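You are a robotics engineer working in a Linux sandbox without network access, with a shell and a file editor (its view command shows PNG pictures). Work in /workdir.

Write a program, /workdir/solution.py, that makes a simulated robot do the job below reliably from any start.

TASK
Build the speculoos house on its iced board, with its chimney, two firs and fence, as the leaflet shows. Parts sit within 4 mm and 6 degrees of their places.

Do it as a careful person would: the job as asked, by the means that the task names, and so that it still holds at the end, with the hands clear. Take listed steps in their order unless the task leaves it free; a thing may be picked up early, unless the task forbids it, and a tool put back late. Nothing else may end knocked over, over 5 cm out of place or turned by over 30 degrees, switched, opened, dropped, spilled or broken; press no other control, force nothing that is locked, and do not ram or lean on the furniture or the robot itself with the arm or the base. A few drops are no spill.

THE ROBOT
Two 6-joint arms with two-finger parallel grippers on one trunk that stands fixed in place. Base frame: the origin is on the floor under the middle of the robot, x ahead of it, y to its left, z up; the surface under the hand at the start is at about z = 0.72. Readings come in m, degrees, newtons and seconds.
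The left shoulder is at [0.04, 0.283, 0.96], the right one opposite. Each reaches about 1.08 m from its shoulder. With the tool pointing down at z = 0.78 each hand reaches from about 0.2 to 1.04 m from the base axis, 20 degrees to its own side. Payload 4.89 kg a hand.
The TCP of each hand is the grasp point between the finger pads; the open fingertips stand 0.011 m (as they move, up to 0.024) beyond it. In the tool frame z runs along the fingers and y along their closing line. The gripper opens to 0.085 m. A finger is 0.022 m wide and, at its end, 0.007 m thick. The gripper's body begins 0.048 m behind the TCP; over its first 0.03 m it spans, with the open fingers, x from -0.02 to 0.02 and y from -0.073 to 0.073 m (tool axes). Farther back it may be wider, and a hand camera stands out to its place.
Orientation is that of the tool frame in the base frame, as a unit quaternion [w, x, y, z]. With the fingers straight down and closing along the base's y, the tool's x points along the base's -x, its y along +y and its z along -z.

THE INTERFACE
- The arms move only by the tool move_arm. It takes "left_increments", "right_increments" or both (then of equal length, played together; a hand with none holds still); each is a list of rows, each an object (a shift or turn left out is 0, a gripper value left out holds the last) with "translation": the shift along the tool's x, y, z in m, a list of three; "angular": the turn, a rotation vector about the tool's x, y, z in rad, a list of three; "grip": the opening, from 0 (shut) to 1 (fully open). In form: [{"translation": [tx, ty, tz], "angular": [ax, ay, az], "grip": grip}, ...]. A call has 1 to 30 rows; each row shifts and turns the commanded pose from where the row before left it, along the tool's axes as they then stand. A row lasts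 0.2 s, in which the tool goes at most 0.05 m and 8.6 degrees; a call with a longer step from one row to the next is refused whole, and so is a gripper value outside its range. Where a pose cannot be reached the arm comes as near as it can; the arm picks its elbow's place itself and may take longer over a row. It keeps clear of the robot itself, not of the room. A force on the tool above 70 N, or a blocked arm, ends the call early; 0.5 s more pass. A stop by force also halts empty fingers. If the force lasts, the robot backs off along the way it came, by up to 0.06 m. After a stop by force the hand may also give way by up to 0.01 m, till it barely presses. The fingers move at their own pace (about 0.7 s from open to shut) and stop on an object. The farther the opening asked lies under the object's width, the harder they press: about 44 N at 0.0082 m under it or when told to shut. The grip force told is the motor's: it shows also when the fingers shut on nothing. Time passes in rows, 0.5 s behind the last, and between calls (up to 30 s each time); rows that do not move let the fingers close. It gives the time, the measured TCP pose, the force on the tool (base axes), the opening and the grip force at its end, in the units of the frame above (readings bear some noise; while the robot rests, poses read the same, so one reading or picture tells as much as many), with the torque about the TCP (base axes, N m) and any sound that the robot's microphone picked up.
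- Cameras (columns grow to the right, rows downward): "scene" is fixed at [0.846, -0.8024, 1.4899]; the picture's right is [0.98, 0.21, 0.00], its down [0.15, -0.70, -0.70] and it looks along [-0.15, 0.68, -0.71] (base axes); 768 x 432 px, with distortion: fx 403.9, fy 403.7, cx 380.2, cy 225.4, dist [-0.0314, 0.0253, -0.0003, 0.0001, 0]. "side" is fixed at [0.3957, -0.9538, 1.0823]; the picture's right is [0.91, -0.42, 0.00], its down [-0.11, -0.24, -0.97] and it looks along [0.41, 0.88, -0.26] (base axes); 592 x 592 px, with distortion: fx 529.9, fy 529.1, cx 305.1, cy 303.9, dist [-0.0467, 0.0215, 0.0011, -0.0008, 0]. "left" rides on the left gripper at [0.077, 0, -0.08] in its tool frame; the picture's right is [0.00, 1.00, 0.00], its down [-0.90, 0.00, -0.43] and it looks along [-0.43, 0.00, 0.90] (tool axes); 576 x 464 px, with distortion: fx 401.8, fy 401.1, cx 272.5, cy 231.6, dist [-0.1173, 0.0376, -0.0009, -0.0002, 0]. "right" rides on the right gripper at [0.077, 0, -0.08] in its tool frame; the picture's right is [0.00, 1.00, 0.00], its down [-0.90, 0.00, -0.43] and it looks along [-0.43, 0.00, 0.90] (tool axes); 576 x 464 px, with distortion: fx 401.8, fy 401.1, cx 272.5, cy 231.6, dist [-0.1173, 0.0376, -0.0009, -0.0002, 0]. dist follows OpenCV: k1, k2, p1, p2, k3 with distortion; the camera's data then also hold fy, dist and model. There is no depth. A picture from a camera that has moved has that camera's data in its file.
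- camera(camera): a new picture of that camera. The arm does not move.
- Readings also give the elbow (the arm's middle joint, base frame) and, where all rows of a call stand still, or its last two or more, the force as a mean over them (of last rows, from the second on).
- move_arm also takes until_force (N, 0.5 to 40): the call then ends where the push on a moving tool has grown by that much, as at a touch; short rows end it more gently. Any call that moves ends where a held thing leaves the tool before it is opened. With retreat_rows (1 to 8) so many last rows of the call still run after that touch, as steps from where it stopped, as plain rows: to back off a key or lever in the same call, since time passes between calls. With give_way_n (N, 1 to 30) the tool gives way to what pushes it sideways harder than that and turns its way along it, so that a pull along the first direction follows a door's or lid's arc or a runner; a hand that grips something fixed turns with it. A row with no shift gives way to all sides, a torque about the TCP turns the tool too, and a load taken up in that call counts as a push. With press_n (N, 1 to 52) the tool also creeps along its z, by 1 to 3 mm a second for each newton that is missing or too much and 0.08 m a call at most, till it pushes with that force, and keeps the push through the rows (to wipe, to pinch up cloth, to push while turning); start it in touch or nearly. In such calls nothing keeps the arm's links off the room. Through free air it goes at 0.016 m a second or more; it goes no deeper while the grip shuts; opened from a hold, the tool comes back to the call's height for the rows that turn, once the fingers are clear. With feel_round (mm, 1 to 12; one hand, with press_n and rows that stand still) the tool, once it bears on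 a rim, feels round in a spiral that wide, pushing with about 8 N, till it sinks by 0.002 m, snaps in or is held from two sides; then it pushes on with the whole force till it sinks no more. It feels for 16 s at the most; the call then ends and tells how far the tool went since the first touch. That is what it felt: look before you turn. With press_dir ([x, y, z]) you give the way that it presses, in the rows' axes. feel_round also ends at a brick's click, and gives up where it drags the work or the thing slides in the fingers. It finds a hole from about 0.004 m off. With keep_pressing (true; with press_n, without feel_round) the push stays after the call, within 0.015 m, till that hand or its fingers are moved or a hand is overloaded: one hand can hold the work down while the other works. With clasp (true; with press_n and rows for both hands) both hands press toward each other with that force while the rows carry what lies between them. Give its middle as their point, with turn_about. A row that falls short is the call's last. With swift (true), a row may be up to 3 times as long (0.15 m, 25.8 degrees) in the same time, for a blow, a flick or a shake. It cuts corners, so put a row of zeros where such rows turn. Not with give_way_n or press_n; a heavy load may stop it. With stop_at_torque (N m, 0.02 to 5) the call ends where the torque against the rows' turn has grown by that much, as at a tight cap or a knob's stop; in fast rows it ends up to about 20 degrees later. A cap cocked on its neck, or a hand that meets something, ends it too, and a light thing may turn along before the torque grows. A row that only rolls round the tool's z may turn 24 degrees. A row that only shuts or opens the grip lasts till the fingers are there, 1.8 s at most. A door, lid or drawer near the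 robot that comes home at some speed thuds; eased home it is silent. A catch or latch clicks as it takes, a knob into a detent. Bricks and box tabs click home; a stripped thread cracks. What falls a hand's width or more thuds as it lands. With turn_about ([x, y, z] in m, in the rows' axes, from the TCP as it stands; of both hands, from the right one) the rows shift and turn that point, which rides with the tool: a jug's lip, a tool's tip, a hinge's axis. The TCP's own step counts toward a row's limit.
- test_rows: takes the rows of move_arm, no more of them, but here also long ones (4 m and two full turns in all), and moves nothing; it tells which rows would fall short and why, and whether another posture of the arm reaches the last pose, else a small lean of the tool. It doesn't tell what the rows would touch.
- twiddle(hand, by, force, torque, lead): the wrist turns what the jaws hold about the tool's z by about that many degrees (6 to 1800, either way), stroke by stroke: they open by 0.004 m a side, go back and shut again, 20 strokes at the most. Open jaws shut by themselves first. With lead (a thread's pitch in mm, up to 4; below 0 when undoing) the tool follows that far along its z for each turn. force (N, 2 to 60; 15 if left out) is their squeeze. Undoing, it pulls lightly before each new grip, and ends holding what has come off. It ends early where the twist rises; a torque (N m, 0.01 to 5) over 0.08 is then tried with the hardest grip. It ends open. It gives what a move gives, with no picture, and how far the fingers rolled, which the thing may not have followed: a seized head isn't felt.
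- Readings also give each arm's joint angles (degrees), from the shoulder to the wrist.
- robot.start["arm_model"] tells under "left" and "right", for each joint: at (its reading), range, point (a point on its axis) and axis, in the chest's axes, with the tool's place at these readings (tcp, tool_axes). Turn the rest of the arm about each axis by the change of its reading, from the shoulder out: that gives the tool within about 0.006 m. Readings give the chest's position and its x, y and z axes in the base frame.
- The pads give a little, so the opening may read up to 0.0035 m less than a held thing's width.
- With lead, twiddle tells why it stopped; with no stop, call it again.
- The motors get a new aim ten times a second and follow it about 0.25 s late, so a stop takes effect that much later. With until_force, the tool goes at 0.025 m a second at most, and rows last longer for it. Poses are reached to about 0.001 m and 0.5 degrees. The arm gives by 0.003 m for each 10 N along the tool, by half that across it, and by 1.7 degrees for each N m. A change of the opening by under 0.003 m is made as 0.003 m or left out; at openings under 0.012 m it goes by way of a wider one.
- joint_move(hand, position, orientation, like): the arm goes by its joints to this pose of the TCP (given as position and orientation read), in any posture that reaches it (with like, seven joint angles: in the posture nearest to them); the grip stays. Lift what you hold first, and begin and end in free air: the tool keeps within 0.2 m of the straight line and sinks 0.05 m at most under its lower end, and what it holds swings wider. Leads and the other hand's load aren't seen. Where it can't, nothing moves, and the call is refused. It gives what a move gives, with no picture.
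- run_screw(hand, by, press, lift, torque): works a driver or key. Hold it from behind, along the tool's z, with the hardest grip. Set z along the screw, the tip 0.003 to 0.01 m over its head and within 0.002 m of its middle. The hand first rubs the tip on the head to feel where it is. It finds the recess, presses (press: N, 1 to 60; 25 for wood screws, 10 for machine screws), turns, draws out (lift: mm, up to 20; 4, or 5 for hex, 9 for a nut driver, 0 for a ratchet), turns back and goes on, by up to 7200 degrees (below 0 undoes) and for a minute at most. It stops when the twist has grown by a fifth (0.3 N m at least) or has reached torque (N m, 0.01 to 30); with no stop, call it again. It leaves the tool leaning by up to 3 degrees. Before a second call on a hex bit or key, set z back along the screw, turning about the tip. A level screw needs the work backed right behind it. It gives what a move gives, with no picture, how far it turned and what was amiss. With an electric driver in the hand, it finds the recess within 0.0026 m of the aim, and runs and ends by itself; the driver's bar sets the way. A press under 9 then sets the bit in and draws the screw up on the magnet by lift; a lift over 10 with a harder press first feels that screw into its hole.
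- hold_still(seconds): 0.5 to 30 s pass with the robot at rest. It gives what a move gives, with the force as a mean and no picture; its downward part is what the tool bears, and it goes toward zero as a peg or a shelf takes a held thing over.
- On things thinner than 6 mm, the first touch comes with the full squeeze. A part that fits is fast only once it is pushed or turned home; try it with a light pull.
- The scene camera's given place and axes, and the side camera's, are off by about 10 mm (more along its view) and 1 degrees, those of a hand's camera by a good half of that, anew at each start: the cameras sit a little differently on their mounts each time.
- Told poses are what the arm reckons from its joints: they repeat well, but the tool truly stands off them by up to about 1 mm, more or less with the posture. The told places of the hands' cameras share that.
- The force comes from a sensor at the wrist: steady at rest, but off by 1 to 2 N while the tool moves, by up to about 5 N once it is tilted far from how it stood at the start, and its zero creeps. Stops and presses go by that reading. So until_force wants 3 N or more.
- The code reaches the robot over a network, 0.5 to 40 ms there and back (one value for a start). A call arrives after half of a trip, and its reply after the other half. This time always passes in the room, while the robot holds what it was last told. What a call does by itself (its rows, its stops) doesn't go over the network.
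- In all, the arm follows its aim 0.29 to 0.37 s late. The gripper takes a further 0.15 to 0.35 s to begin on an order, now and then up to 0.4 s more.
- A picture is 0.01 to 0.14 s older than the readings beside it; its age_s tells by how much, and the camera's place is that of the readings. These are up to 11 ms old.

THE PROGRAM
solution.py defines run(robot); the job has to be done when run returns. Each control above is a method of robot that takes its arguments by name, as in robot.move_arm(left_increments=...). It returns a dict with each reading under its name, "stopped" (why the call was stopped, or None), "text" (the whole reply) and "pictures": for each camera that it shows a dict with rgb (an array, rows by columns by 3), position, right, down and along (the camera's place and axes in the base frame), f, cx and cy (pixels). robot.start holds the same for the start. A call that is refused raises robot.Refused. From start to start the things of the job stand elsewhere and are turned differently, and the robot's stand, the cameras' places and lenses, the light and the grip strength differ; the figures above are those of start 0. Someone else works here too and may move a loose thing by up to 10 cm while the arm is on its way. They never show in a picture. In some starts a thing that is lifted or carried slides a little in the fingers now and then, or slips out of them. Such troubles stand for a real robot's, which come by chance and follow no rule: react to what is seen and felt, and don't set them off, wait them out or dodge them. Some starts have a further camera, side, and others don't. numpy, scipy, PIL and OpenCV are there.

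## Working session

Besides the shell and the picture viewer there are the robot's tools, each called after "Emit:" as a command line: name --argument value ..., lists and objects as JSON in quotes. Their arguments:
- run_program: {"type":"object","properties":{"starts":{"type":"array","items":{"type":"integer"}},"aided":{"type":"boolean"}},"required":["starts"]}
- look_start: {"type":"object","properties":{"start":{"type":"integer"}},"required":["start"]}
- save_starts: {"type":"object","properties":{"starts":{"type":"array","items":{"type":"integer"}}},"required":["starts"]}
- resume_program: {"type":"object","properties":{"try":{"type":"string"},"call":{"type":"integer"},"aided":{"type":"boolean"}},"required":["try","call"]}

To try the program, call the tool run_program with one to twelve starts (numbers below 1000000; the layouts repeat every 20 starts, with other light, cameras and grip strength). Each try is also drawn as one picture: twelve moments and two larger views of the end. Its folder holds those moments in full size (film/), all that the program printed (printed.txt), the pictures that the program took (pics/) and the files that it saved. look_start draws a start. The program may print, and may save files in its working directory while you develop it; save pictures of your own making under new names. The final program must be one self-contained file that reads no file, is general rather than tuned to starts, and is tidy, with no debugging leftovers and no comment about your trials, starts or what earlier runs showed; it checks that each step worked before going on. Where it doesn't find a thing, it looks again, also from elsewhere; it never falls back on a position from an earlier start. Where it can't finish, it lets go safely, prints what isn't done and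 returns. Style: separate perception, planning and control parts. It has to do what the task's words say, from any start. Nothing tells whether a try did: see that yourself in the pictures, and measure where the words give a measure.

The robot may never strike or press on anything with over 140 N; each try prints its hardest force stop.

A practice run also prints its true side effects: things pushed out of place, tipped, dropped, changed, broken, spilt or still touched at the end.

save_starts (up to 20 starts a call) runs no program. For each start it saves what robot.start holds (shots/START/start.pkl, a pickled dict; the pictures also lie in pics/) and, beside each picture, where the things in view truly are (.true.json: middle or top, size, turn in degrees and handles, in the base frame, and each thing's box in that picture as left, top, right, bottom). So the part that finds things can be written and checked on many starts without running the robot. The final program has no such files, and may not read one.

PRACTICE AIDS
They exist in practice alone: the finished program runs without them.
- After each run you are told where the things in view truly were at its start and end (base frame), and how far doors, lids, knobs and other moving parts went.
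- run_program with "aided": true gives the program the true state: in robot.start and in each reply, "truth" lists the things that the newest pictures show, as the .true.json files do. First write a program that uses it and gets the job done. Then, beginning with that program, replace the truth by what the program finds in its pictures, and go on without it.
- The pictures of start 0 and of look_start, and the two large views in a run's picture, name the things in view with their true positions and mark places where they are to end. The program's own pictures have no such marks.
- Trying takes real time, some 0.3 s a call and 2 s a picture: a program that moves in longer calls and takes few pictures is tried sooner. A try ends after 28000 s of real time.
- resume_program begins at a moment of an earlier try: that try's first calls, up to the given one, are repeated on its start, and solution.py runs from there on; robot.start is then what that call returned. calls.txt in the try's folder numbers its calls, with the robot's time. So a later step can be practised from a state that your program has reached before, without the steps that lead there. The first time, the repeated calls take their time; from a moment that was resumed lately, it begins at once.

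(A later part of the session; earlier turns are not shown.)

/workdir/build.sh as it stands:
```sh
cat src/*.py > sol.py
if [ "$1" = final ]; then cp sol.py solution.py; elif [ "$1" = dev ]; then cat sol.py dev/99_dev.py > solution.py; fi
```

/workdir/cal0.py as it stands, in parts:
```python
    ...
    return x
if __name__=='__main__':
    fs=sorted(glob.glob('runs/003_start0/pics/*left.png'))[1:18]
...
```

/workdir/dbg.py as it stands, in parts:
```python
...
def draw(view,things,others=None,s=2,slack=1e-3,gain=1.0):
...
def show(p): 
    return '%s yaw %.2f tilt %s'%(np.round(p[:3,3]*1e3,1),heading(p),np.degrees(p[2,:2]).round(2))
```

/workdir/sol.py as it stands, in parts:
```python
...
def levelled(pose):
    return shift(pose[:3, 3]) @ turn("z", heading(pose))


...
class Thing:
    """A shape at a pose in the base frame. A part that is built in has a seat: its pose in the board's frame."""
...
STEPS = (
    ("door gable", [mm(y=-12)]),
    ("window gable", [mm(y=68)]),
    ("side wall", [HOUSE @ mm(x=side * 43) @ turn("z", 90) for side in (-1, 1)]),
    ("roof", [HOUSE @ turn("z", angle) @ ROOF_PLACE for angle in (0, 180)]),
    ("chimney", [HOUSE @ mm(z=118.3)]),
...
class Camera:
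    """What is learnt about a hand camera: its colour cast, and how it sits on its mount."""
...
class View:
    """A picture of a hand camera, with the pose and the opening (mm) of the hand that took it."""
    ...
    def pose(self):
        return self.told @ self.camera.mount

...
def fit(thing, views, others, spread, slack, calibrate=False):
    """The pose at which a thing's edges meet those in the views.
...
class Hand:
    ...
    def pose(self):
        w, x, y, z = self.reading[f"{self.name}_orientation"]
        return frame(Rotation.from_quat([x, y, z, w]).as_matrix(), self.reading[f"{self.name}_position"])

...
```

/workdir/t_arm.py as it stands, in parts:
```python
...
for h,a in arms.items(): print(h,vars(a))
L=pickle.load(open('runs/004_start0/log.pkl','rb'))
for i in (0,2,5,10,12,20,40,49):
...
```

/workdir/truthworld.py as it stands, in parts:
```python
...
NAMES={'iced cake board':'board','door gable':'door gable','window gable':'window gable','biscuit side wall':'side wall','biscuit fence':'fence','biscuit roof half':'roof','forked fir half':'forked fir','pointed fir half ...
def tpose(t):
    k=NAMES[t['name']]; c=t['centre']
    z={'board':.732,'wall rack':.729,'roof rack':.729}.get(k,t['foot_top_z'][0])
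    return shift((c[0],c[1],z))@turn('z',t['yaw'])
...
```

```bash
cd /workdir; cat src/70_control.py src/80_job.py dev/99_dev.py; cat dbg.py truthworld.py
```

```text
# ======================================================================================================================
# Control
# ======================================================================================================================

class Setback(Exception):
    """A step did not go as planned."""


class Hand:
    """Moves one hand, works its fingers and takes its pictures."""

    TOUCH = 5.0

    def __init__(self, robot, name):
        self.robot, self.name, self.reading, self.camera = robot, name, robot.start, Camera()

    @property
    def pose(self):
        w, x, y, z = self.reading[f"{self.name}_orientation"]
        return frame(Rotation.from_quat([x, y, z, w]).as_matrix(), self.reading[f"{self.name}_position"])

    @property
    def opening(self):
        return self.reading[f"{self.name}_gripper_width"] / MM

    @property
    def squeeze(self):
        return self.reading[f"{self.name}_gripper_force"]

    @property
    def force(self):
        return np.array(self.reading[f"{self.name}_contact_force"])

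    def look(self):
        picture = self.robot.camera(camera=self.name)["pictures"][self.name]
        return View(picture, self.camera, self.pose, self.opening)

    def send(self, rows, **options):
        """Plays rows, and gives the reason if they were cut short."""
        for first in range(0, len(rows), 30):
            self.reading = self.robot.move_arm(**{f"{self.name}_increments": rows[first:first + 30]}, **options)
            if self.reading["stopped"]:
                return self.reading["stopped"]
        return None

    def rest(self):
        """Waits until the arm stands still."""
        for _ in range(8):
            before, self.reading = self.pose, self.robot.hold_still(seconds=0.5)
            distance, angle = apart(before, self.pose)
            if distance < 0.3 * MM and angle < 0.15:
                break

    def follow(self, poses, **options):
        """Goes through poses and comes to rest. Gives the reason if it was stopped on the way."""
        if not poses:
            return None
        steps = [untwist(inverse(a) @ b) for a, b in zip([self.pose] + poses, poses)]
        stopped = self.send([{"translation": s[:3].tolist(), "angular": s[3:].tolist()} for s in steps], **options)
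        distance, angle = apart(self.pose, poses[-1])
        if stopped or distance > 1.2 * MM or angle > 0.6:
            self.rest()
        return stopped

    def go(self, corners, stride):
        """Goes straight from pose to pose through free air."""
        stopped = self.follow([pose for a, b in zip([self.pose] + corners, corners) for pose in line(a, b, stride)])
        if stopped:
            raise Setback(f"the {self.name} hand was stopped: {stopped}")

    def align(self, pose, point):
        """Goes to a pose, and corrects until a point of the tool's frame is where it should be."""
        for _ in range(4):
            self.go([pose], 0.015)
            if np.linalg.norm(apply(self.pose, point) - apply(pose, point)) < 0.7 * MM:
                break

    def feel_toward(self, pose, creep=0.0, touch=TOUCH):
        """Goes slowly toward a pose, the last stretch more slowly still. Tells whether it touched something."""
        start = self.pose
        distance = apart(start, pose)[0]
        if 0 < creep < distance - 2 * MM:
            nearly = start @ twist(untwist(inverse(start) @ pose) * (1 - creep / distance))
            poses = line(start, nearly, 2.5 * MM) + line(nearly, pose, 1 * MM)
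        else:
            poses = line(start, pose, (1 if creep else 2.5) * MM)
        return bool(self.follow(poses, until_force=touch))

    def set_opening(self, opening):
        self.send([{"grip": float(np.clip(opening / FULL_OPENING, 0, 1))}])

    def grip(self, width):
        """Closes on a part of a width (mm), gently enough for biscuit. Tells whether it holds something."""
        for bite in (1.8, 2.3) if width < 10 else (3.5, 4.5):
            self.set_opening(width + 1.5)
            self.set_opening(width - bite)
            if self.squeeze > 3:
                return abs(self.opening - width) < 4
        return False

    @property
    def is_holding(self):
        return self.squeeze > 1.5


# ======================================================================================================================
# The job
# ======================================================================================================================

PARKED = {hand: shift((0.42, side * 0.5, 1.12)) @ POINTING_DOWN for hand, side in (("left", 1), ("right", -1))}
OVERVIEWS = {"left": [(0.70, 0.16), (0.52, 0.10), (0.86, 0.14)], "right": [(0.70, -0.26), (0.52, -0.30), (0.86, -0.32)]}
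CALIBRATION_ATTITUDES = [(-90, 0, 0), (-45, 22, -18), (0, -12, 0), (0, 32, 0), (45, 22, 18), (90, 0, 0)]
GOOD_ENOUGH = (3.0 * MM, 4.0)


class Builder:
    """Surveys the table, and then takes, carries, sets and checks one part after the other."""

    def __init__(self, robot):
        chest = np.array(robot.start["chest position"])
        self.hands = {name: Hand(robot, name) for name in HANDS}
        self.scene = Scene()
        self.planner = Planner(self.scene, {name: Arm(robot.start["arm_model"][name], chest) for name in HANDS})
        self.part = self.hold = None

    # Getting about

    def travel(self, hand, end):
        """Brings a hand, with whatever it carries, over the scene to a pose."""
        way = self.planner.route(hand.name, hand.pose, end, round(hand.opening), self.part, self.hold)
        if way is None:
            raise Setback("there is no clear way")
        for leg, stride in zip(way, (0.03, 0.049, 0.026)):
            hand.go(leg, stride)

    def use(self, name):
        """One hand, after the other has made room."""
        for other in self.hands.values():
            if other.name != name and apart(other.pose, PARKED[other.name])[0] > 0.03:
                self.travel(other, PARKED[other.name])
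        return self.hands[name]

    def view_of(self, hand, target, distance, attitude=(0, 0, 0)):
        """A view of a point, in a list that is empty if the hand cannot get there."""
        for farther in (0, 0.05, 0.1):
            tool = self.planner.viewpoint(hand.name, np.array(target), distance + farther, *attitude)
            if tool is not None:
                self.travel(hand, tool)
                return [hand.look()]
        return []

    # Survey

    def overview(self, number):
        views = []
        for name in HANDS:
            views += self.view_of(self.use(name), (*OVERVIEWS[name][number], self.scene.table), 0.52, (0, 16, 0))
        return views

    def survey(self):
        """Finds everything, and learns on the board how the cameras sit."""
        scene = self.scene
        unknown = Thing("unknown", shift(UP * scene.table), Shape([block((300, 1300), (-800, 800), (0, 135))]))
        scene.things.append(unknown)
        for hand in self.hands.values():
            hand.go([raised(hand.pose, max(0.0, 1.06 - hand.pose[2, 3]))], 0.04)
        views, spare = self.overview(0), [1, 2]
        scene.things.remove(unknown)
        while (pose := scene.seek("board", views)) is None:
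            if not spare:
                raise Setback("the board was not found")
            views += self.overview(spare.pop(0))
        scene.board = Thing("board", pose)
        for name in reversed(HANDS):
            scene.things.append(unknown)
            close = [view for attitude in CALIBRATION_ATTITUDES
                     for view in self.view_of(self.use(name), scene.board.pose[:3, 3], 0.31, attitude)]
            scene.things.remove(unknown)
            views += close
            self.calibrate(close)
        scene.things.append(scene.board)
        while missing := scene.take_stock(views):
            if not spare:
                if missing != ["leaflet"]:
                    print("Not found:", ", ".join(missing))
                break
            views += self.overview(spare.pop(0))
        scene.map_table(views)

    def calibrate(self, views):
        scene = self.scene
        results = []
        for angle in (0, 180):
            guess = Thing("board", levelled(scene.board.pose) @ turn("z", angle))
            results.append(fit(guess, views, [], (10, 10, 3, 0.1, 0.1, 4), 12 * MM, calibrate=True))
        best = max(results, key=lambda result: result.count)
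        result = fit(Thing("board", levelled(best.pose)), views, [], (10, 10, 3, 0.1, 0.1, 4), 3 * MM, calibrate=True)
        if not convincing(result, 0.7, 500):
            raise Setback("a camera could not be calibrated")
        scene.board.pose, scene.table = result.pose, result.pose[2, 3] - BOARD_HEIGHT * MM

    # Keeping track

    def confirm(self, hand, thing, views, slack):
        """Measures a thing again. If it is not where it was, looks for it and gives up the present attempt."""
        result = self.scene.measure(thing, views, slack)
        found = convincing(result)
        pose = result.pose if found else self.find_again(hand, thing, views)
        if thing is self.scene.board:
            self.scene.move_board(pose)
        else:
            thing.pose = pose
        if not found:
            raise Setback(f"the {thing.kind} had moved")

    def find_again(self, hand, thing, views):
        raise Setback(f"the {thing.kind} is lost")

    def feel_for_load(self, hand):
        if not hand.is_holding:
            raise Setback(f"the {self.part.kind} fell")

    def check_hold(self, hand, view):
        """Measures how the part now sits in the fingers."""
        self.feel_for_load(hand)
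        self.part.pose = hand.pose @ self.hold
        crosswise = abs(self.hold[1, 0]) > 0.7
        spread = np.array(IN_FINGERS)[[1, 0, 2, 4, 3, 5] if crosswise else slice(None)]
        result = fit(self.part, [view], [], spread, 4 * MM)
        if convincing(result):
            self.part.pose, self.hold = result.pose, inverse(hand.pose) @ result.pose

    # One part

    def take(self, hand, part, grasp):
        """Grips a part and lifts it free."""
        hand.set_opening(approach_opening(grasp.width))
        self.travel(hand, backed(part.pose @ grasp.tool))
        self.confirm(hand, part, [hand.look()], 6 * MM)
        tool = part.pose @ grasp.tool
        hand.align(backed(tool), np.array([0, 0, 0.02]))
        if hand.feel_toward(tool) and apart(hand.pose, tool)[0] > 3 * MM:
            hand.go([backed(tool)], 0.01)
            raise Setback(f"the fingers met something at the {part.kind}")
        if not hand.grip(grasp.width):
            hand.set_opening(approach_opening(grasp.width))
            hand.go([backed(tool)], 0.01)
            raise Setback(f"the fingers missed the {part.kind}")
        lift = self.planner.free_height(part, part.pose)
        self.part, self.hold = part, between_pads(inverse(hand.pose) @ part.pose)
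        self.check_hold(hand, hand.look())
        hand.go([raised(hand.pose, lift)], 0.008)

    def set_down(self, hand, move):
        """Carries the held part to its target, lowers it into place and lets go."""
        scene, part = self.scene, self.part

        def target():
            if move.seat is None:
                return move.target
            return scene.board.pose @ move.seat @ mm(x=-1.0 if part.kind == "roof" else 0)
        rise = self.planner.free_height(part, target())
        self.travel(hand, raised(target() @ inverse(self.hold), rise))
        view = hand.look()
        self.check_hold(hand, view)
        if move.seat is not None:
            self.confirm(hand, scene.board, [view], 6 * MM)
        hand.align(raised(target() @ inverse(self.hold), rise), self.hold[:3, 3])
        self.lower(hand, target() @ inverse(self.hold))
        self.check_hold(hand, hand.look())
        hand.set_opening(release_opening(move.grasp.width))
        part.pose, part.seat, self.part, self.hold = target(), move.seat, None, None
        hand.go([backed(hand.pose)], 0.01)
        view = hand.look()
        scene.measure(part, [view], 4 * MM)

    def lower(self, hand, tool):
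        """Lowers the held part until it stands at the pose, easing it past the edges that it meets."""
        idle, aside = hand.force, np.zeros(3)
        for attempt in range(7):
            hand.feel_toward(shift(aside) @ raised(tool, -3 * MM), 16 * MM)
            self.feel_for_load(hand)
            if hand.pose[2, 3] - tool[2, 3] < 2.5 * MM:
                return
            push = (hand.force - idle) * (1, 1, 0)
            around = turn("z", 135 * attempt)[:3, 0]
            aside = aside + 0.9 * MM * unit(push) if np.linalg.norm(push) > 0.8 else 1.3 * MM * around
            hand.go([shift(aside) @ raised(tool, hand.pose[2, 3] - tool[2, 3] + 4 * MM)], 0.005)
        raise Setback(f"the {self.part.kind} did not go in")

    def build(self):
        self.survey()
        for kind, seats in STEPS:
            while open_seats := [seat for seat in seats if not self.is_taken(kind, seat)]:
                move = self.planner.next_move(kind, open_seats)
                if move is None:
                    raise Setback(f"no hand can bring a {kind} to its place")
                hand = self.use(move.hand)
                self.take(hand, move.part, move.grasp)
                self.set_down(hand, move)
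        self.use(None)

    def is_taken(self, kind, seat):
        return any(t.kind == kind and t.seat is not None and apart(t.seat, seat)[0] < MM for t in self.scene.things)


def run(robot):
    try:
        Builder(robot).build()
    except Setback as setback:
        print("Not done:", setback)


# ---- development logging (not part of the final program)
import pickle as _pk, time as _time, traceback as _tb
_LOG = []; _B = [None]; _R = [None]
def _p(p): return '%s y%.1f t%s' % (np.round(p[:3, 3] * 1e3, 1), heading(p), np.degrees(np.arcsin(p[2, :2])).round(1))
def _d(a, b):
    s = untwist(inverse(a) @ b); return '%s %s' % (np.round(s[:3] * 1e3, 1), np.degrees(s[3:]).round(1))
def _say(*a): print('%6.1f' % _R[0].get('time_s', 0), *a)
_look = Hand.look
def _look2(self):
    v = _look(self); b = _B[0]
    _LOG.append(dict(hand=self.name, tool=self.pose, opening=self.opening, told=v.told, focal=v.focal, centre=v.centre, dist=v.distortion, mount=self.camera.mount, cast=self.camera.cast,
        things=[(t.kind, t.pose, t.seat) for t in b.scene.things if t.kind in SHAPES], held=b.part and (b.part.kind, b.hold), table=b.scene.table, truth=_R[0].get('truth')))
    v.number = len(_LOG) - 1
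    return v
Hand.look = _look2
_fit = fit
def fit(thing, views, others, spread, slack, calibrate=False):
    r = _fit(thing, views, others, spread, slack, calibrate)
    b = _B[0]
    _say('   fit', ('HELD ' if b.part is thing else '') + thing.kind, [getattr(v, 'number', -1) for v in views], _d(thing.pose, r.pose), '%.2f %d' % r[1:], (_p(r.pose), _d(np.eye(4), views[0].camera.mount)) if calibrate else '')
    return r
class _Spy:
    def __init__(s, r): s.r = r; s.start = r.start; s.Refused = r.Refused; _R[0] = dict(r.start)
    def __getattr__(s, n):
        f = getattr(s.r, n)
        def g(**k):
            o = f(**k); _R[0].update(o)
            for l in o.get('text', '').split('\n'):
                if 'heard' in l: _say('   !!', l)
            if o.get('stopped'): _say('   stop', o['stopped'][:90])
            return o
        return g
def _wrap(cls, name, before=None, after=None):
    f = getattr(cls, name)
    def g(self, *a, **k):
        if before: before(self, *a, **k)
        r = f(self, *a, **k)
        if after: after(self, r, *a, **k)
        return r
    setattr(cls, name, g)
_wrap(Builder, '__init__', lambda s, *a: _B.__setitem__(0, s))
_wrap(Builder, 'take', lambda s, h, p, g: _say('TAKE', p.kind, h.name, _p(p.pose), 'spot', np.round(apply(g.tool, np.array([0, 0, .012])) * 1e3), 'lean %.0f' % np.degrees(np.arccos(-g.tool[2, 2]))))
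_wrap(Builder, 'survey', None, lambda s, r: [_say(t.kind, _p(t.pose), np.round(t.shape.middle, 2) if t.kind == 'cloth' else '') for t in s.scene.things] + [_say('bare', np.round(s.scene.bare_spots[:12:3], 2).tolist())])
_wrap(Hand, 'grip', None, lambda s, r, w: _say('   grip', r, '%.1f mm %.1f N' % (s.opening, s.squeeze)))
_F0 = [0]
_wrap(Hand, 'feel_toward', lambda s, *a, **k: _F0.__setitem__(0, s.force), lambda s, r, p, *a, **k: _say('   felt', r, 'off', np.round((s.pose - p)[:3, 3] * 1e3, 1), 'dF', np.round(s.force - _F0[0], 1), 'sq %.1f' % s.squeeze))
_init = Setback.__init__
Setback.__init__ = lambda s, *a: (_say('SETBACK', type(s).__name__, *a), _init(s, *a))[1]
_run = run
def run(robot):
    np.set_printoptions(suppress=True, linewidth=200)
    import io, contextlib
    out = io.StringIO(); t = _time.process_time()
    with contextlib.redirect_stdout(out):
        try: _run(_Spy(robot))
        except BaseException: print(_tb.format_exc())
    text = out.getvalue(); open('trace.txt', 'w').write(text); _pk.dump(_LOG, open('log.pkl', 'wb'))
    keep = [l[:150] for l in text.split('\n') if l and (not l[:6].strip().replace('.', '').isdigit() or 'SETBACK' in l or '!!' in l)]
    print('\n'.join(keep[-14:])); print('cpu %.0f s, robot %.0f s, %d pictures' % (_time.process_time() - t, _R[0]['time_s'], len(_LOG)))
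from truthworld import *
from tools import loadcam,sheet
from xlib import q2R
from PIL import Image
PAL=np.array([(0,0,0),(120,160,220),(255,255,255),(200,80,0),(200,170,90),(255,150,200),(220,0,0),(255,255,0),(0,200,0)],np.uint8)
def mkview(pic,cam,opening=85,tool=None):
    axes=np.column_stack([pic[n] for n in('right','down','along')])
    if tool is None: tool=frame(axes,pic['position'])@inverse(CAMERA_MOUNT)
    return View(pic,cam,tool,opening)
def draw(view,things,others=None,s=2,slack=1e-3,gain=1.0):
    im=cv2.resize(np.clip(view.rgb*gain,0,255).astype(np.uint8),None,fx=s,fy=s,interpolation=cv2.INTER_CUBIC)
    cs,_=cv2.findContours(cv2.resize(view.free,None,fx=s,fy=s,interpolation=0),cv2.RETR_LIST,cv2.CHAIN_APPROX_NONE); cv2.drawContours(im,cs,-1,(255,0,255),1)
    for t in things:
        oth=[o for o in (others if others is not None else things) if o is not t]
        e=contours(t.kind); P=apply(t.pose,e.points); ok=view.unhidden(P,[t]+oth,t)
        for u in view.project(P[ok]): cv2.circle(im,tuple(np.round((u+.5)*s-.5).astype(int)),0,(0,255,255),-1)
        m=match_edges(view,t,oth,slack)
        if m is None: continue
        r=np.sum((view.project(apply(t.pose,m.points))-m.pixels)*m.normals,1)
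        for u,d in zip(m.pixels,r): cv2.circle(im,tuple(np.round((u+.5)*s-.5).astype(int)),1,(0,255,0) if abs(d)<.7 else (255,255,0) if abs(d)<1.5 else (255,0,0),-1)
    return im
def show(p): 
    return '%s yaw %.2f tilt %s'%(np.round(p[:3,3]*1e3,1),heading(p),np.degrees(p[2,:2]).round(2))
import json,glob,pickle
import sol
from sol import *
NAMES={'iced cake board':'board','door gable':'door gable','window gable':'window gable','biscuit side wall':'side wall','biscuit fence':'fence','biscuit roof half':'roof','forked fir half':'forked fir','pointed fir half':'pointed fir','biscuit chimney':'chimney','biscuit wall rack':'wall rack','biscuit roof rack':'roof rack'}
def tpose(t):
    k=NAMES[t['name']]; c=t['centre']
    z={'board':.732,'wall rack':.729,'roof rack':.729}.get(k,t['foot_top_z'][0])
    return shift((c[0],c[1],z))@turn('z',t['yaw'])
def truth(s):
    T={}
    for f in glob.glob(f'/workdir/shots/{s%20}/pics/*.true.json'):
        for t in json.load(open(f))['things']: T[(t['name'],tuple(t['centre']))]=t
    W=[Thing(NAMES[t['name']],tpose(t)) for t in T.values() if t['name'] in NAMES]
    ks=[t.kind for t in W]
    for rack,k in(('wall rack','side wall'),('roof rack','forked fir')):
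        if rack not in ks:
            p=min([t for t in W if t.kind==k],key=lambda t:t.pose[0,3]); sl=[x for x in RACK_SLOTS[rack] if x[0]==k][0]
            W.append(Thing(rack,p.pose@mm(-sl[1],-sl[2])))
    return W
d=pickle.load(open('/workdir/shots/0/start.pkl','rb'))
def arms_of(s):
    d=pickle.load(open(f'/workdir/shots/{s%20}/start.pkl','rb'))
    return {h:Arm(d['arm_model'][h],np.array(d['chest position'])) for h in HANDS}
```

```bash
cd /workdir; sh build.sh dev; python3 -c "import solution"; echo ok
```

```text
ok
```

Emit:
run_program --starts '[0]' --aided true

```text
start 0: the program ran to its end; ended at 260 s after 183 calls; force stops 0; side effects: house wall is still touched; picture: runs/008_start0/film.png
truly, at the start (base frame, m): iced cake board middle [0.696, -0.039, 0.731], turned 90.0 degrees; door gable middle [0.83, 0.261, 0.791], turned -88.0 degrees; window gable middle [0.88, 0.263, 0.791], turned -88.0 degrees; biscuit side wall middle [0.78, 0.259, 0.767], turned -88.0 degrees; biscuit fence middle [0.673, 0.301, 0.749], turned -88.0 degrees; biscuit roof half middle [0.707, -0.395, 0.741], turned -90.0 degrees; forked fir half middle [0.772, -0.29, 0.766], turned -90.0 degrees; pointed fir half middle [0.872, -0.29, 0.773], turned -90.0 degrees; biscuit side wall middle [0.73, 0.257, 0.767], turned -88.0 degrees; biscuit fence middle [0.677, 0.209, 0.749], turned -88.0 degrees; biscuit roof half middle [0.894, -0.41, 0.741], turned -34.0 degrees; forked fir half middle [0.722, -0.29, 0.766], turned -90.0 degrees; pointed fir half middle [0.822, -0.29, 0.773], turned -90.0 degrees; biscuit chimney middle [0.609, -0.392, 0.742], turned -52.0 degrees; biscuit wall rack middle [0.775, 0.259, 0.731], turned -88.0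 degrees; biscuit roof rack middle [0.772, -0.345, 0.731], turned -90.0 degrees
truly, at the end (base frame, m): iced cake board middle [0.697, -0.039, 0.731], turned 90.0 degrees; door gable middle [0.713, -0.038, 0.794], turned -90.0 degrees; window gable middle [0.633, -0.038, 0.794], turned -90.0 degrees; biscuit side wall middle [0.672, -0.08, 0.778], turned 0.0 degrees; biscuit fence middle [0.673, 0.301, 0.749], turned -88.0 degrees; biscuit roof half middle [0.707, -0.395, 0.741], turned -90.0 degrees; forked fir half middle [0.772, -0.29, 0.766], turned -90.0 degrees; pointed fir half middle [0.872, -0.29, 0.773], turned -90.0 degrees; biscuit side wall middle [0.73, 0.257, 0.767], turned -88.0 degrees; biscuit fence middle [0.677, 0.209, 0.749], turned -88.0 degrees; biscuit roof half middle [0.894, -0.41, 0.741], turned -34.0 degrees; forked fir half middle [0.722, -0.29, 0.766], turned -90.0 degrees; pointed fir half middle [0.822, -0.29, 0.773], turned -90.0 degrees; biscuit chimney middle [0.609, -0.392, 0.742], turned -52.0 degrees; biscuit roof rack middle [0.772, -0.345, 0.731], turned -90.0 degrees; speculoos house leaflet middle [1.031, -0.084, 0.853], turned -91.0 degrees
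 259.9 SETBACK Setback the side wall did not go in
Not done: the side wall did not go in
cpu 10 s, robot 260 s, 31 pictures
```

```bash
cd /workdir; cat runs/008_start0/trace.txt | cut -c1-200
```

```text
  16.3    fit board [1] [ 5.7 -1.5 -8.7] [ 0.1 -0.  -1.7] 1.00 402 
  16.3    fit board [1] [-5.7  1.5 -8.7] [-0.1  0.  -1.7] 0.88 354 
  36.1    fit board [2, 3, 4, 5, 6, 7] [-4.1 -0.4  8.6] [-0.  -0.1 -0.8] 0.99 2105 ('[696.7 -38.4 731.9] y89.5 t[ 0.1 -0. ]', '[-2.3 -1.3 -9.5] [-0.1 -0.2  0.8]')
  36.1    fit board [2, 3, 4, 5, 6, 7] [4.2 0.4 8.6] [ 0.1  0.1 -0.8] 0.86 1820 ('[696.7 -38.5 731.9] y-90.5 t[-0.1  0.1]', '[-2.1 -1.4 -9.6] [-0.1 -0.2  0.8]')
  36.1    fit board [2, 3, 4, 5, 6, 7] [-0. -0.  0.] [-0.  -0.1 -0. ] 0.99 2104 ('[696.7 -38.4 731.9] y89.5 t[ 0.1 -0. ]', '[-2.3 -1.3 -9.6] [-0.1 -0.2  0.8]')
  66.3    fit board [8, 9, 10, 11, 12, 13] [-1.7  0.9  0.4] [-0.   0.   0.3] 1.00 2089 ('[695.8 -40.1 732.3] y89.8 t[-0. -0.]', '[-0.6  2.   7.8] [ 0.3 -0.3  0. ]')
  66.3    fit board [8, 9, 10, 11, 12, 13] [ 1.8 -0.9  0.4] [ 0.  -0.   0.3] 0.86 1807 ('[695.8 -40.2 732.3] y-90.2 t[0. 0.]', '[-0.5  1.9  7.7] [ 0.3 -0.4  0. ]')
  66.3    fit board [8, 9, 10, 11, 12, 13] [-0.  0.  0.] [-0.  0.  0.] 1.00 2089 ('[695.8 -40.1 732.3] y89.8 t[-0. -0.]', '[-0.6  2.   7.8] [ 0.3 -0.3  0. ]')
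  66.3    fit wall rack [0] [-1.1 -0.6 -1.1] [-0.   0.   0.1] 0.82 149 
  66.3    fit fence [0] [-0.5  0.8  0.4] [ 1.3 -0.1 -0.3] 0.99 139 
  66.3    fit fence [0] [-0.2  1.6  0. ] [ 2.6 -0.4 -0.3] 0.97 154 
  66.3    fit side wall [0] [ 0.8 -4.3  0.3] [-3.3 -0.7 -0.3] 0.79 150 
  66.3    fit side wall [0] [ 0.1 -2.   0.3] [-1.7 -0.1 -0.2] 0.88 206 
  66.3    fit door gable [0] [-0.5 -1.3  1.5] [-0.9 -0.1 -0.1] 0.81 193 
  66.3    fit window gable [0] [-0.5  0.1  0.1] [-0.1 -0.3  0. ] 0.86 164 
  66.3    fit fence [0] [-7.4 -4.2  0.2] [ 0.1 -0.2 -5.7] 0.36 44 
  66.3    fit fence [0] [ 1.2  4.4 -0.2] [-0.8  0.   0.1] 0.28 28 
  66.3    fit side wall [0] [-6.8 -5.8 -0.1] [-2.  -0.   7.5] 0.32 66 
  66.3    fit side wall [0] [-0.3 -7.7  0.4] [ 2.   0.3 -0.2] 0.89 197 
  66.3    fit door gable [0] [ 5.  -6.9  0.5] [-1.5  0.2  4.2] 0.32 45 
  66.3    fit window gable [0] [14.3 -7.5 -0.8] [-3.1 -0.  -0.4] 0.68 156 
  66.3    fit fence [0] [-0.5  0.8  0.4] [ 1.3 -0.1 -0.3] 0.99 139 
  66.3    fit fence [0] [-0.2  1.6  0. ] [ 2.6 -0.4 -0.3] 0.97 154 
  66.3    fit side wall [0] [ 0.8 -4.3  0.3] [-3.3 -0.7 -0.3] 0.79 150 
  66.3    fit side wall [0] [ 0.1 -2.   0.3] [-1.7 -0.1 -0.2] 0.88 206 
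  66.3    fit window gable [0] [-0.4 -0.3  0.8] [-0.4 -0.1 -0.1] 0.70 141 
  66.3    fit door gable [0] [-0.7  0.7  0.1] [ 0.1 -0.1 -0. ] 0.88 172 
  66.3    fit roof rack [1] [-0.7  1.2 -2. ] [ 0.1  0.  -2.3] 0.81 158 
  66.3    fit forked fir [1] [0.2 1.8 0.4] [ 1.6  0.8 -1.1] 0.72 137 
  66.3    fit forked fir [1] [0.3 1.6 0.5] [ 1.7  1.1 -1.6] 0.69 137 
  66.3    fit pointed fir [1] [0.3 0.9 0.8] [ 0.  -0.1 -0.2] 0.66 217 
  66.3    fit pointed fir [1] [0.3 0.6 1.2] [-0.   0.1 -0.5] 0.71 231 
  66.3    fit forked fir [1] [-5.3 -6.3  0.4] [-0.7 -0.2 -2.3] 0.12 42 
  66.3    fit forked fir [1] [0. 0. 0.] [ 0.  0. -0.] 0.00 0 
  66.3    fit pointed fir [1] [-4.2 -1.8 -0.6] [-2.1  0.1  1.2] 0.49 65 
  66.3    fit pointed fir [1] [-4.   1.5 -0.3] [ 3.8  0.7 -0.3] 0.39 55 
  66.3    fit roof [1] [1.5 0.7 0.6] [0.6 0.1 3.9] 0.81 166 
  66.3    fit roof [1] [ 0.5 -3.   1.2] [ 0.7 -1.5  0.3] 0.77 146 
  66.3    fit chimney [1] [ -3.2   2.9 -16.5] [-1.1 -0.5  3.1] 0.81 150 
  66.3    fit leaflet [] [0. 0. 0.] [0. 0. 0.] 0.00 0 
  66.3    fit leaflet [] [0. 0. 0.] [0. 0. 0.] 0.00 0 
  66.3    fit leaflet [] [0. 0. 0.] [0. 0. 0.] 0.00 0 
  66.3    fit leaflet [] [0. 0. 0.] [0. 0. 0.] 0.00 0 
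  91.7    fit leaflet [] [0. 0. 0.] [0. 0. 0.] 0.00 0 
  91.7    fit leaflet [] [0. 0. 0.] [0. 0. 0.] 0.00 0 
  91.7    fit leaflet [] [0. 0. 0.] [0. 0. 0.] 0.00 0 
  91.7    fit leaflet [] [0. 0. 0.] [0. 0. 0.] 0.00 0 
 110.5    fit leaflet [17] [2.6 1.8 0. ] [-0.  -0.   1.1] 0.96 184 
 110.5 board [695.8 -40.1 732.3] y89.8 t[-0. -0.] 
 110.5 wall rack [774.4 256.1 728.2] y-87.9 t[-0. -0.] 
 110.5 fence [673.5 298.8 728.6] y-88.1 t[0.1 1.3] 
 110.5 fence [677.8 206.6 728.2] y-88.2 t[0.4 2.6] 
 110.5 side wall [725.2 253.5 728.5] y-88.2 t[ 0.7 -3.3] 
 110.5 side wall [777.5 256.1 728.5] y-88.0 t[ 0.1 -1.7] 
 110.5 door gable [828.  258.6 729.6] y-87.9 t[ 0.1 -0.9] 
 110.5 window gable [879.5 260.5 728.3] y-87.8 t[ 0.2 -0.1] 
 110.5 roof rack [ 771.2 -344.3  727.3] y-90.3 t[-0.1  0.1] 
 110.5 forked fir [ 723.3 -289.3  727.7] y-91.4 t[-0.9  1.7] 
 110.5 forked fir [ 773.1 -289.6  727.8] y-91.9 t[-1.2  1.7] 
 110.5 pointed fir [ 822.4 -289.9  728.2] y-90.6 t[0.  0.1] 
 110.5 pointed fir [ 872.1 -290.1  728.8] y-90.8 t[-0.1  0.1] 
 110.5 roof [ 706.1 -394.8  725.4] y-90.2 t[-0.   0.6] 
 110.5 roof [ 893.5 -410.7  726.1] y-34.2 t[1.5 0.7] 
 110.5 chimney [ 607.4 -392.3  708.4] y127.2 t[ 0.4 -1.1] 
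 110.5 leaflet [938.5 -83.3 720.3] y-1.9 t[ 0. -0.] 
 110.5 cloth [  0.    0.  720.3] y0.0 t[0. 0.] [0.75 0.45 0.06]
 110.5 cloth [  0.    0.  720.3] y0.0 t[0. 0.] [ 0.76 -0.59  0.03]
 110.5 bare [[0.48, -0.02], [0.44, 0.02], [0.44, -0.06], [0.48, 0.1]]
 117.4 TAKE door gable left [828.  258.6 729.6] y-87.9 t[ 0.1 -0.9] spot [  0.   0. 100.] lean 0
 127.1    fit door gable [18] [-0.2  1.6 -0.4] [-0.1  0.2 -0. ] 0.94 177 
 132.4    felt False off [ 0.  -0.1 -0.4] dF [0.1 0.2 1. ] sq 0.1
 135.0    grip True 6.8 mm 7.1 N
 135.0    fit HELD door gable [19] [-0.1 -0.9  0.8] [-0.4 -0.1  0.1] 0.91 90 
 141.1    fit HELD door gable [20] [ 0.3 -0.  -0.1] [ 0.1 -0.1 -0.3] 0.89 89 
 141.1    fit board [20] [ 0.2 -0.2 -0.2] [-0.  0. -0.] 1.00 192 
 146.6    stop stopped in row 19 (left hand): the force on the tool changed by as much as was asked; the 
 147.6    felt True off [-0.1 -0.5  3.7] dF [-0.1 -0.2  0.9] sq 7.2
 147.6    fit HELD door gable [21] [ 1.3 -0.3  0.2] [-0.5 -1.3  0. ] 0.77 91 
 150.4    fit door gable [22] [ 1.   0.5 -1. ] [-0.3 -1.   0.1] 0.85 188 
 150.4 TAKE window gable left [879.5 260.5 728.3] y-87.8 t[ 0.2 -0.1] spot [  0.   0. 100.] lean 0
 159.0    fit window gable [23] [ 0.2 -0.5 -0. ] [-0.4 -0.9 -0.1] 0.71 143 
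 164.3    felt False off [ 0.2  0.3 -0.5] dF [0.6 0.4 1. ] sq 0.1
 166.9    grip True 6.8 mm 7.0 N
 166.9    fit HELD window gable [24] [-1.6  0.4  2.9] [ 0.5  1.8 -0.2] 0.63 54 
 176.3    fit HELD window gable [25] [ 1.1 -1.9 -1.2] [-1.1 -1.  -0.7] 0.89 95 
 176.3    fit board [25] [-0.5  0.1  0.8] [-0.   0.  -0.1] 1.00 64 
 183.3    stop stopped in row 19 (left hand): the force on the tool changed by as much as was asked; the 
 184.3    felt True off [-0.1 -0.2  3.2] dF [ 0.  -0.2  1.1] sq 7.1
 184.3    fit HELD window gable [26] [-1.1 -0.1  0.7] [-0.3  0.9  0.6] 0.76 82 
 187.2    fit window gable [27] [ 0.2  0.7 -1.2] [ 0.2 -0.1  0.5] 0.87 150 
 187.2 TAKE side wall left [777.5 256.1 728.5] y-88.0 t[ 0.1 -1.7] spot [ 0.  0. 58.] lean 0
 197.5    fit side wall [28] [-1.1  3.3  0.6] [0.8 0.3 0.1] 0.78 138 
 208.2    felt False off [ 0.4 -0.6 -0.9] dF [-0.2 -0.1  0.3] sq 0.1
 210.8    grip True 6.8 mm 8.9 N
 210.8    fit HELD side wall [29] [ 0.8 -0.4 -0.5] [-0.4  0.1 -0. ] 0.88 102 
 220.0    fit HELD side wall [30] [-2.2 -2.4  5.1] [-1.4 -5.1  0.2] 0.78 61 
 220.0    fit board [30] [ 0.3 -0.2 -1.4] [0.  0.1 0.1] 1.00 249 
 224.0    stop stopped in row 13 (left hand): the force on the tool changed by as much as was asked; the 
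 225.0    felt True off [ 0.4 -0.1 75.9] dF [-0.2  0.3  0.2] sq 8.9
 227.4    stop stopped in row 5 (left hand): the force on the tool changed by as much as was asked; the c
 229.4    felt True off [-0.6 -0.  73.9] dF [0.8 0.5 0.8] sq 9.1
 237.3    stop stopped in row 30 (left hand): the force on the tool changed by as much as was asked; the 
 238.3    felt True off [-0.9 -0.5 12.6] dF [0.6 0.4 0.7] sq 9.0
 241.5    stop stopped in row 9 (left hand): the force on the tool changed by as much as was asked; the c
 244.5    felt True off [ 0.   0.9 10.9] dF [-2.  -1.5  1.6] sq 8.8
 247.6    stop stopped in row 9 (left hand): the force on the tool changed by as much as was asked; the c
 248.6    felt True off [-0.  -0.2  9.3] dF [-0.8 -0.9  0.1] sq 9.0
 251.8    stop stopped in row 9 (left hand): the force on the tool changed by as much as was asked; the c
 252.8    felt True off [ 0.1 -0.4  8.8] dF [0.1 1.  0.9] sq 9.1
 258.0    stop stopped in row 5 (left hand): the force on the tool changed by as much as was asked; the c
 259.1    felt True off [-0.   0.7 11.2] dF [ 1.1 -1.4  0.3] sq 8.7
 259.9 SETBACK Setback the side wall did not go in
Not done: the side wall did not go in
```

View /workdir/runs/008_start0/film.png

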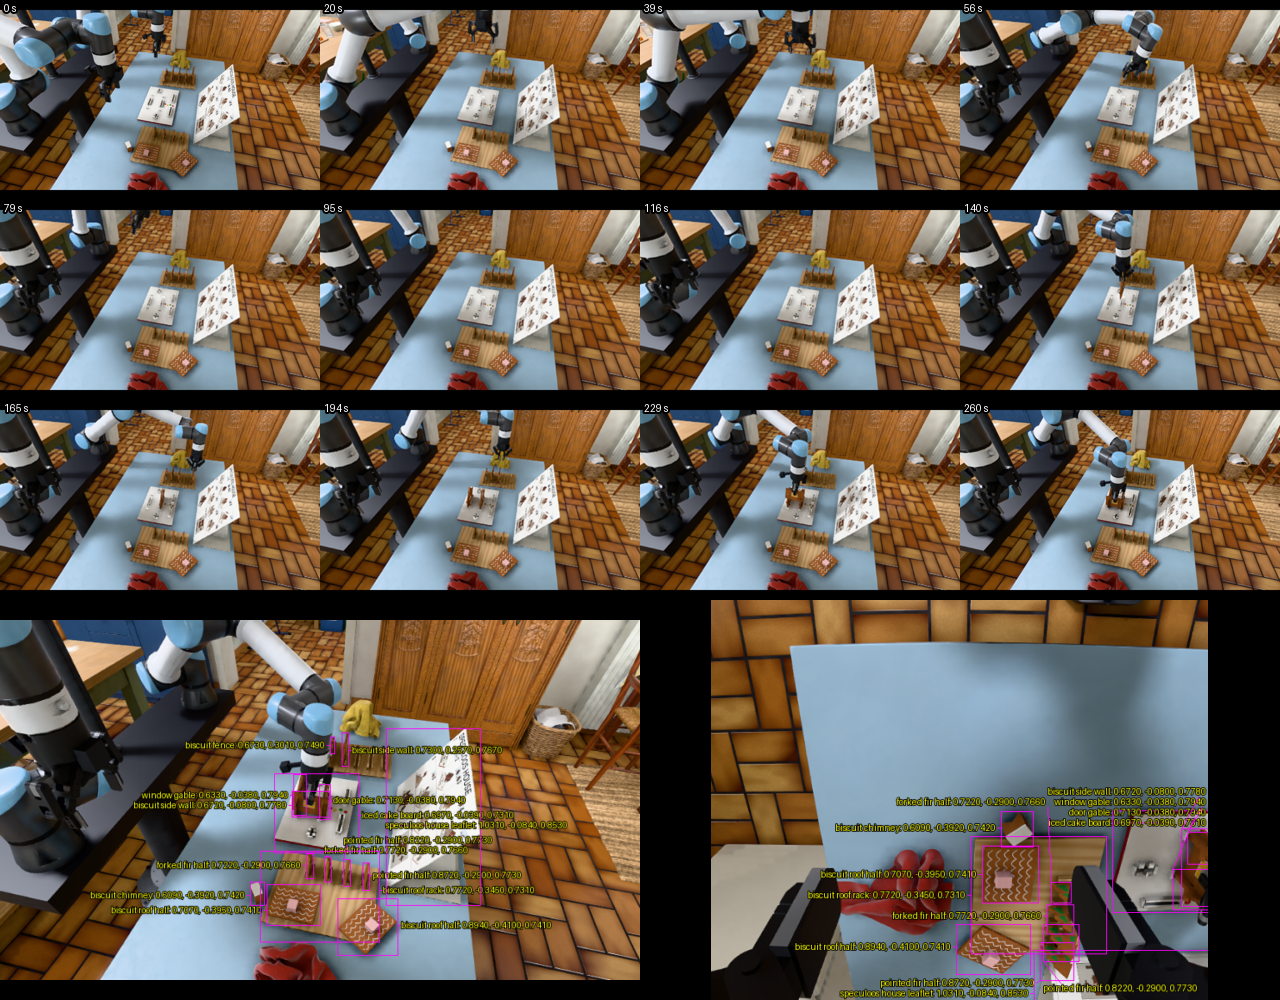

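```bash
cd /workdir; ls runs/008_start0/pics | head -8; ls runs/008_start0/pics | wc -l; cat > lg.py <<'EOF'
from dbg import *
import os
class Run:
    def __init__(s,n):
        s.dir=sorted(glob.glob(f'/workdir/runs/{n}*' if isinstance(n,str) else f'/workdir/runs/{n:03d}_*'))[0]
        s.log=pickle.load(open(s.dir+'/log.pkl','rb'))
        s.files=[f for f in sorted(glob.glob(s.dir+'/pics/*.png'),key=lambda f:int(os.path.basename(f).split('_')[0])) if not os.path.basename(f).startswith('000_')]
        s.cams={}
    def view(s,i,final=False):
        e=s.log[i]; cam=Camera(); cam.cast=e['cast']; cam.mount=e['mount']
        if final:
            last=[x for x in s.log if x['hand']==e['hand']][-1]
            cam=s.cams.setdefault(e['hand'],cam); cam.mount=last['mount']; cam.cast=last['cast']
        T=e['told']; pic=dict(rgb=np.array(Image.open(s.files[i]).convert('RGB')),right=T[:3,0],down=T[:3,1],along=T[:3,2],position=T[:3,3],f=e['focal'][0],fy=e['focal'][1],cx=e['centre'][0],cy=e['centre'][1],dist=e['dist'])
        v=View(pic,cam,e['tool'],e['opening']); v.number=i; return v
    def things(s,i):
        W=[]
        for k,p,seat in s.log[i]['things']:
            t=Thing(k,p); t.seat=seat; W.append(t)
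        return W
    def held(s,i):
        h=s.log[i]['held']; return h and Thing(h[0],s.log[i]['tool']@h[1])
    def truth(s,i): return [Thing(NAMES[t['name']],tpose(t)) for t in s.log[i]['truth'] or [] if t['name'] in NAMES]
def tile(ims,cols,name):
    h,w=ims[0].shape[:2]; ims=list(ims)+[np.zeros_like(ims[0])]*(-len(ims)%cols)
    Image.fromarray(np.vstack([np.hstack(ims[i:i+cols]) for i in range(0,len(ims),cols)])).save('/workdir/v/'+name+'.png')
if __name__=='__main__':
    import sys
    r=Run(sys.argv[1]); ids=[int(a) for a in sys.argv[2:]]
    ims=[]
    for i in ids:
        im=np.clip(r.view(i).rgb,0,255).astype(np.uint8).copy(); cv2.putText(im,str(i),(5,20),0,.7,(255,0,255),2); ims.append(im)
    tile(ims,min(3,len(ims)),'a')
EOF
python3 lg.py 008 18 19 20 21 22 25 28 29 30
```

```text
000_left.json
000_left.png
000_right.json
000_right.png
000_scene.json
000_scene.png
000_side.json
000_side.png
70
```

View /workdir/v/a.png

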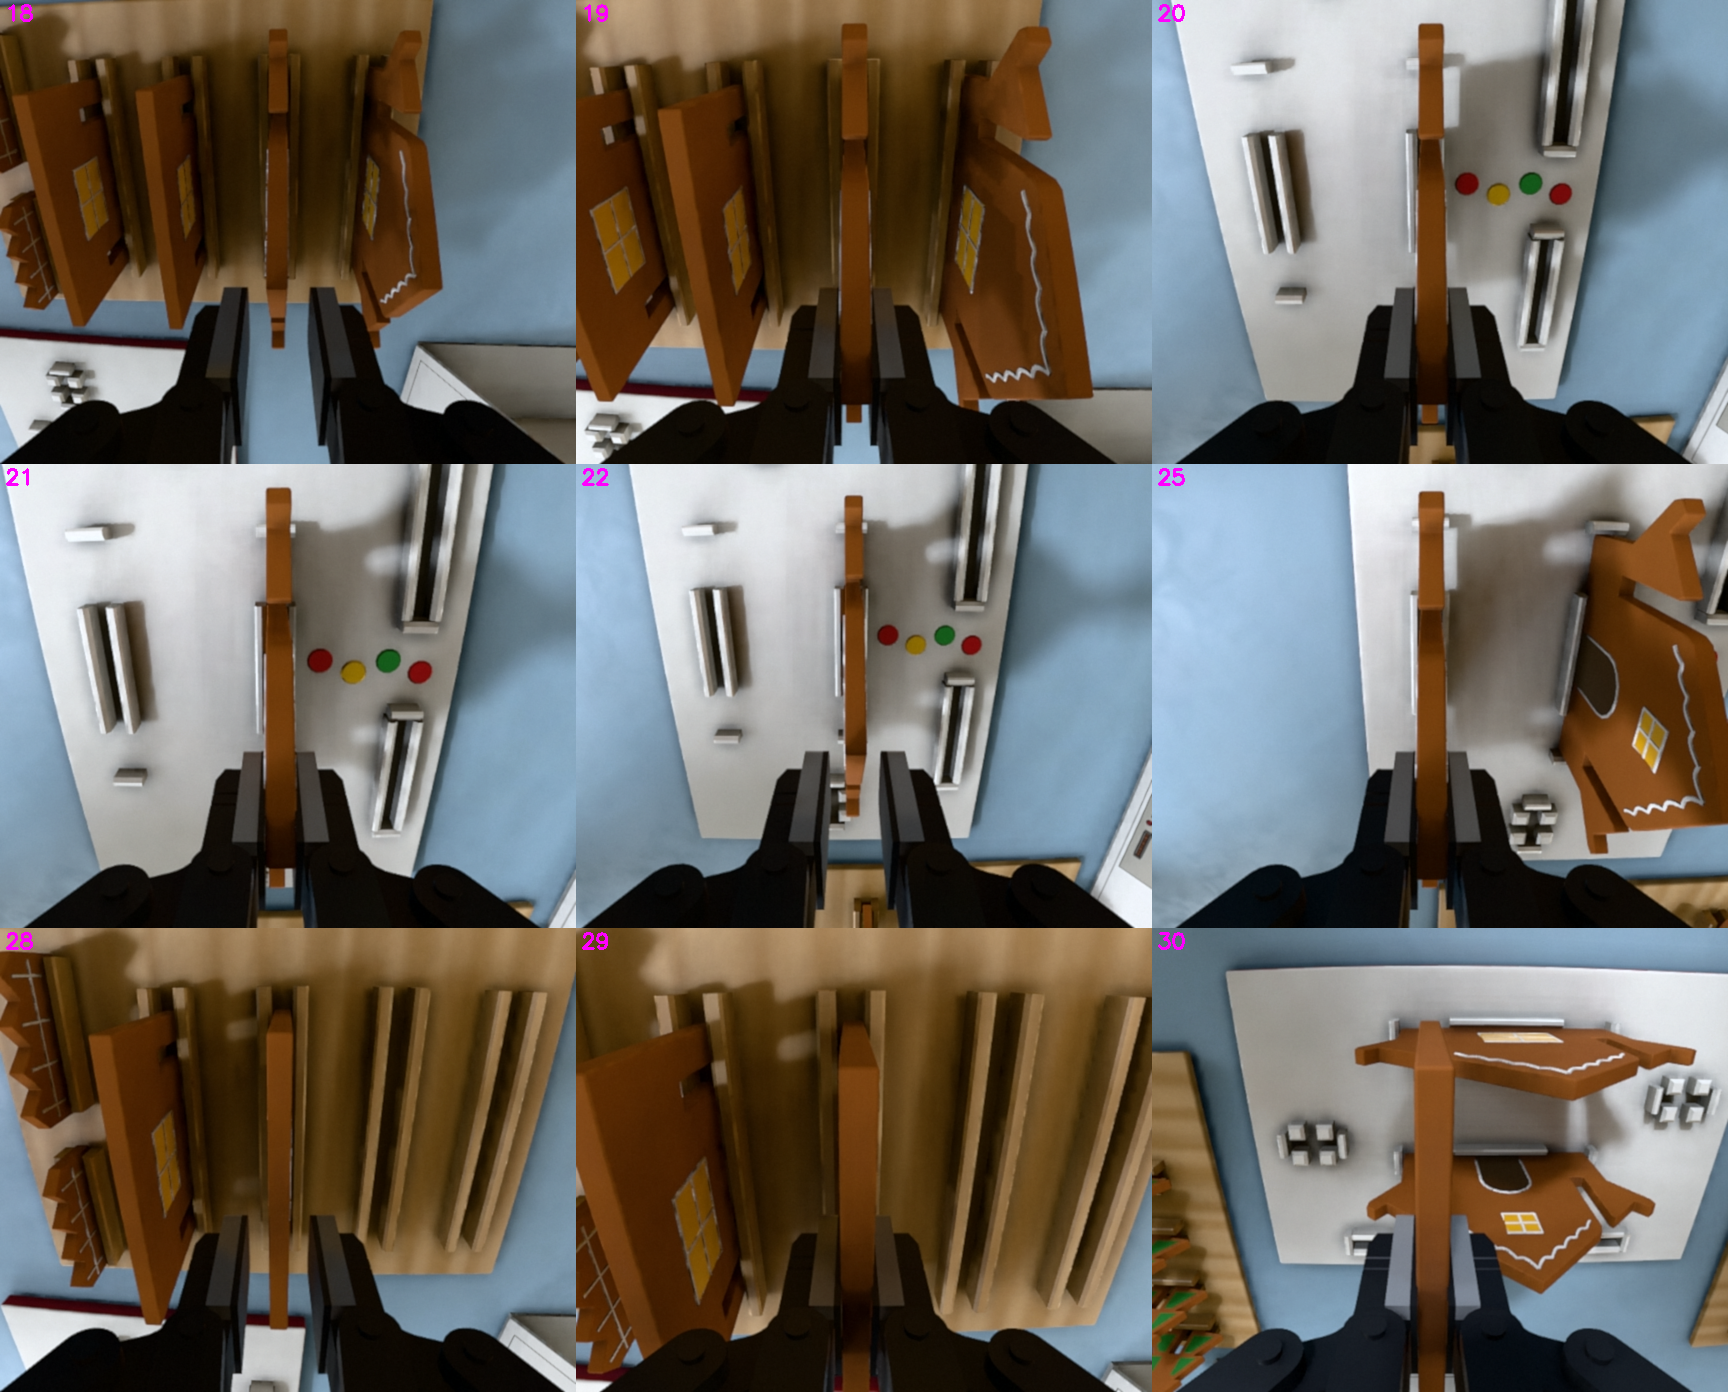

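```bash
cd /workdir; cat > t5.py <<'EOF'
from lg import *
r=Run(8)
ims=[]
for i in (19,25,28,30):
    v=r.view(i); W=r.things(i); h=r.held(i)
    if h:
        W=[t for t in W if not (t.kind==h.kind and t.seat is None and t is min([q for q in W if q.kind==h.kind],key=lambda q: -q.pose[0,3]))]+[h]
    out=[]
    for t in W:
        if t.kind in dict(STEPS) and t is not h and np.linalg.norm(t.centre-v.tool[:3,3])<.2:
            f=fit(Thing(t.kind,levelled(t.pose)),[v],[q for q in W if q is not t],(6,6,1,.3,.05,2),5e-3); t.pose=f.pose; print(i,t.kind,show(f.pose),f[1:])
    ims.append(draw(v,[t for t in W if np.linalg.norm(t.centre-v.tool[:3,3])<.25],W,s=2,slack=2e-3,gain=1.3)[:800,150:1100])
tile(ims,2,'a')
print(r.log[30]['truth'][1])
EOF
OMP_NUM_THREADS=1 python3 t5.py
```

```text
19 fence [673.5 298.8 728.6] yaw -88.13 tilt [0. 0.] (0.0, 0)
19 fence [677.8 206.6 728.2] yaw -88.15 tilt [0. 0.] (0.0, 0)
19 side wall [729.3 255.1 729.1] yaw -88.28 tilt [-0.02 -0.15] (0.9014778325123153, 183)
19 side wall [779.2 256.7 727.5] yaw -87.80 tilt [-0.04  0.25] (0.964824120603015, 192)
19 window gable [879.7 260.5 729.8] yaw -87.53 tilt [-0.01  0.1 ] (0.8387096774193549, 104)
25 door gable [708.7 -40.7 732.8] yaw -89.89 tilt [-0.07  0.03] (0.7819548872180451, 208)
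28 fence [672.6 298.9 728.3] yaw -88.21 tilt [-0.03 -0.06] (0.8873239436619719, 126)
28 fence [676.1 206.7 728.7] yaw -88.02 tilt [-0.   -0.32] (0.8389261744966443, 125)
28 side wall [729.4 254.8 728.1] yaw -87.79 tilt [-0.04  0.08] (0.8941798941798942, 169)
28 side wall [780.5 256.9 728.9] yaw -87.86 tilt [-0.01  0.53] (0.831858407079646, 188)
30 door gable [709.2 -39.9 731.7] yaw -90.05 tilt [0.1  0.24] (0.9243697478991597, 220)
30 window gable [628.6 -39.9 731.3] yaw -89.83 tilt [ 0.09 -0.01] (0.8081395348837209, 139)
{'name': 'door gable', 'centre': [0.709, -0.039, 0.794], 'size': [0.153, 0.007, 0.124], 'yaw': -90.0, 'tilt': 0, 'foot_top_z': [0.732, 0.856]}
```

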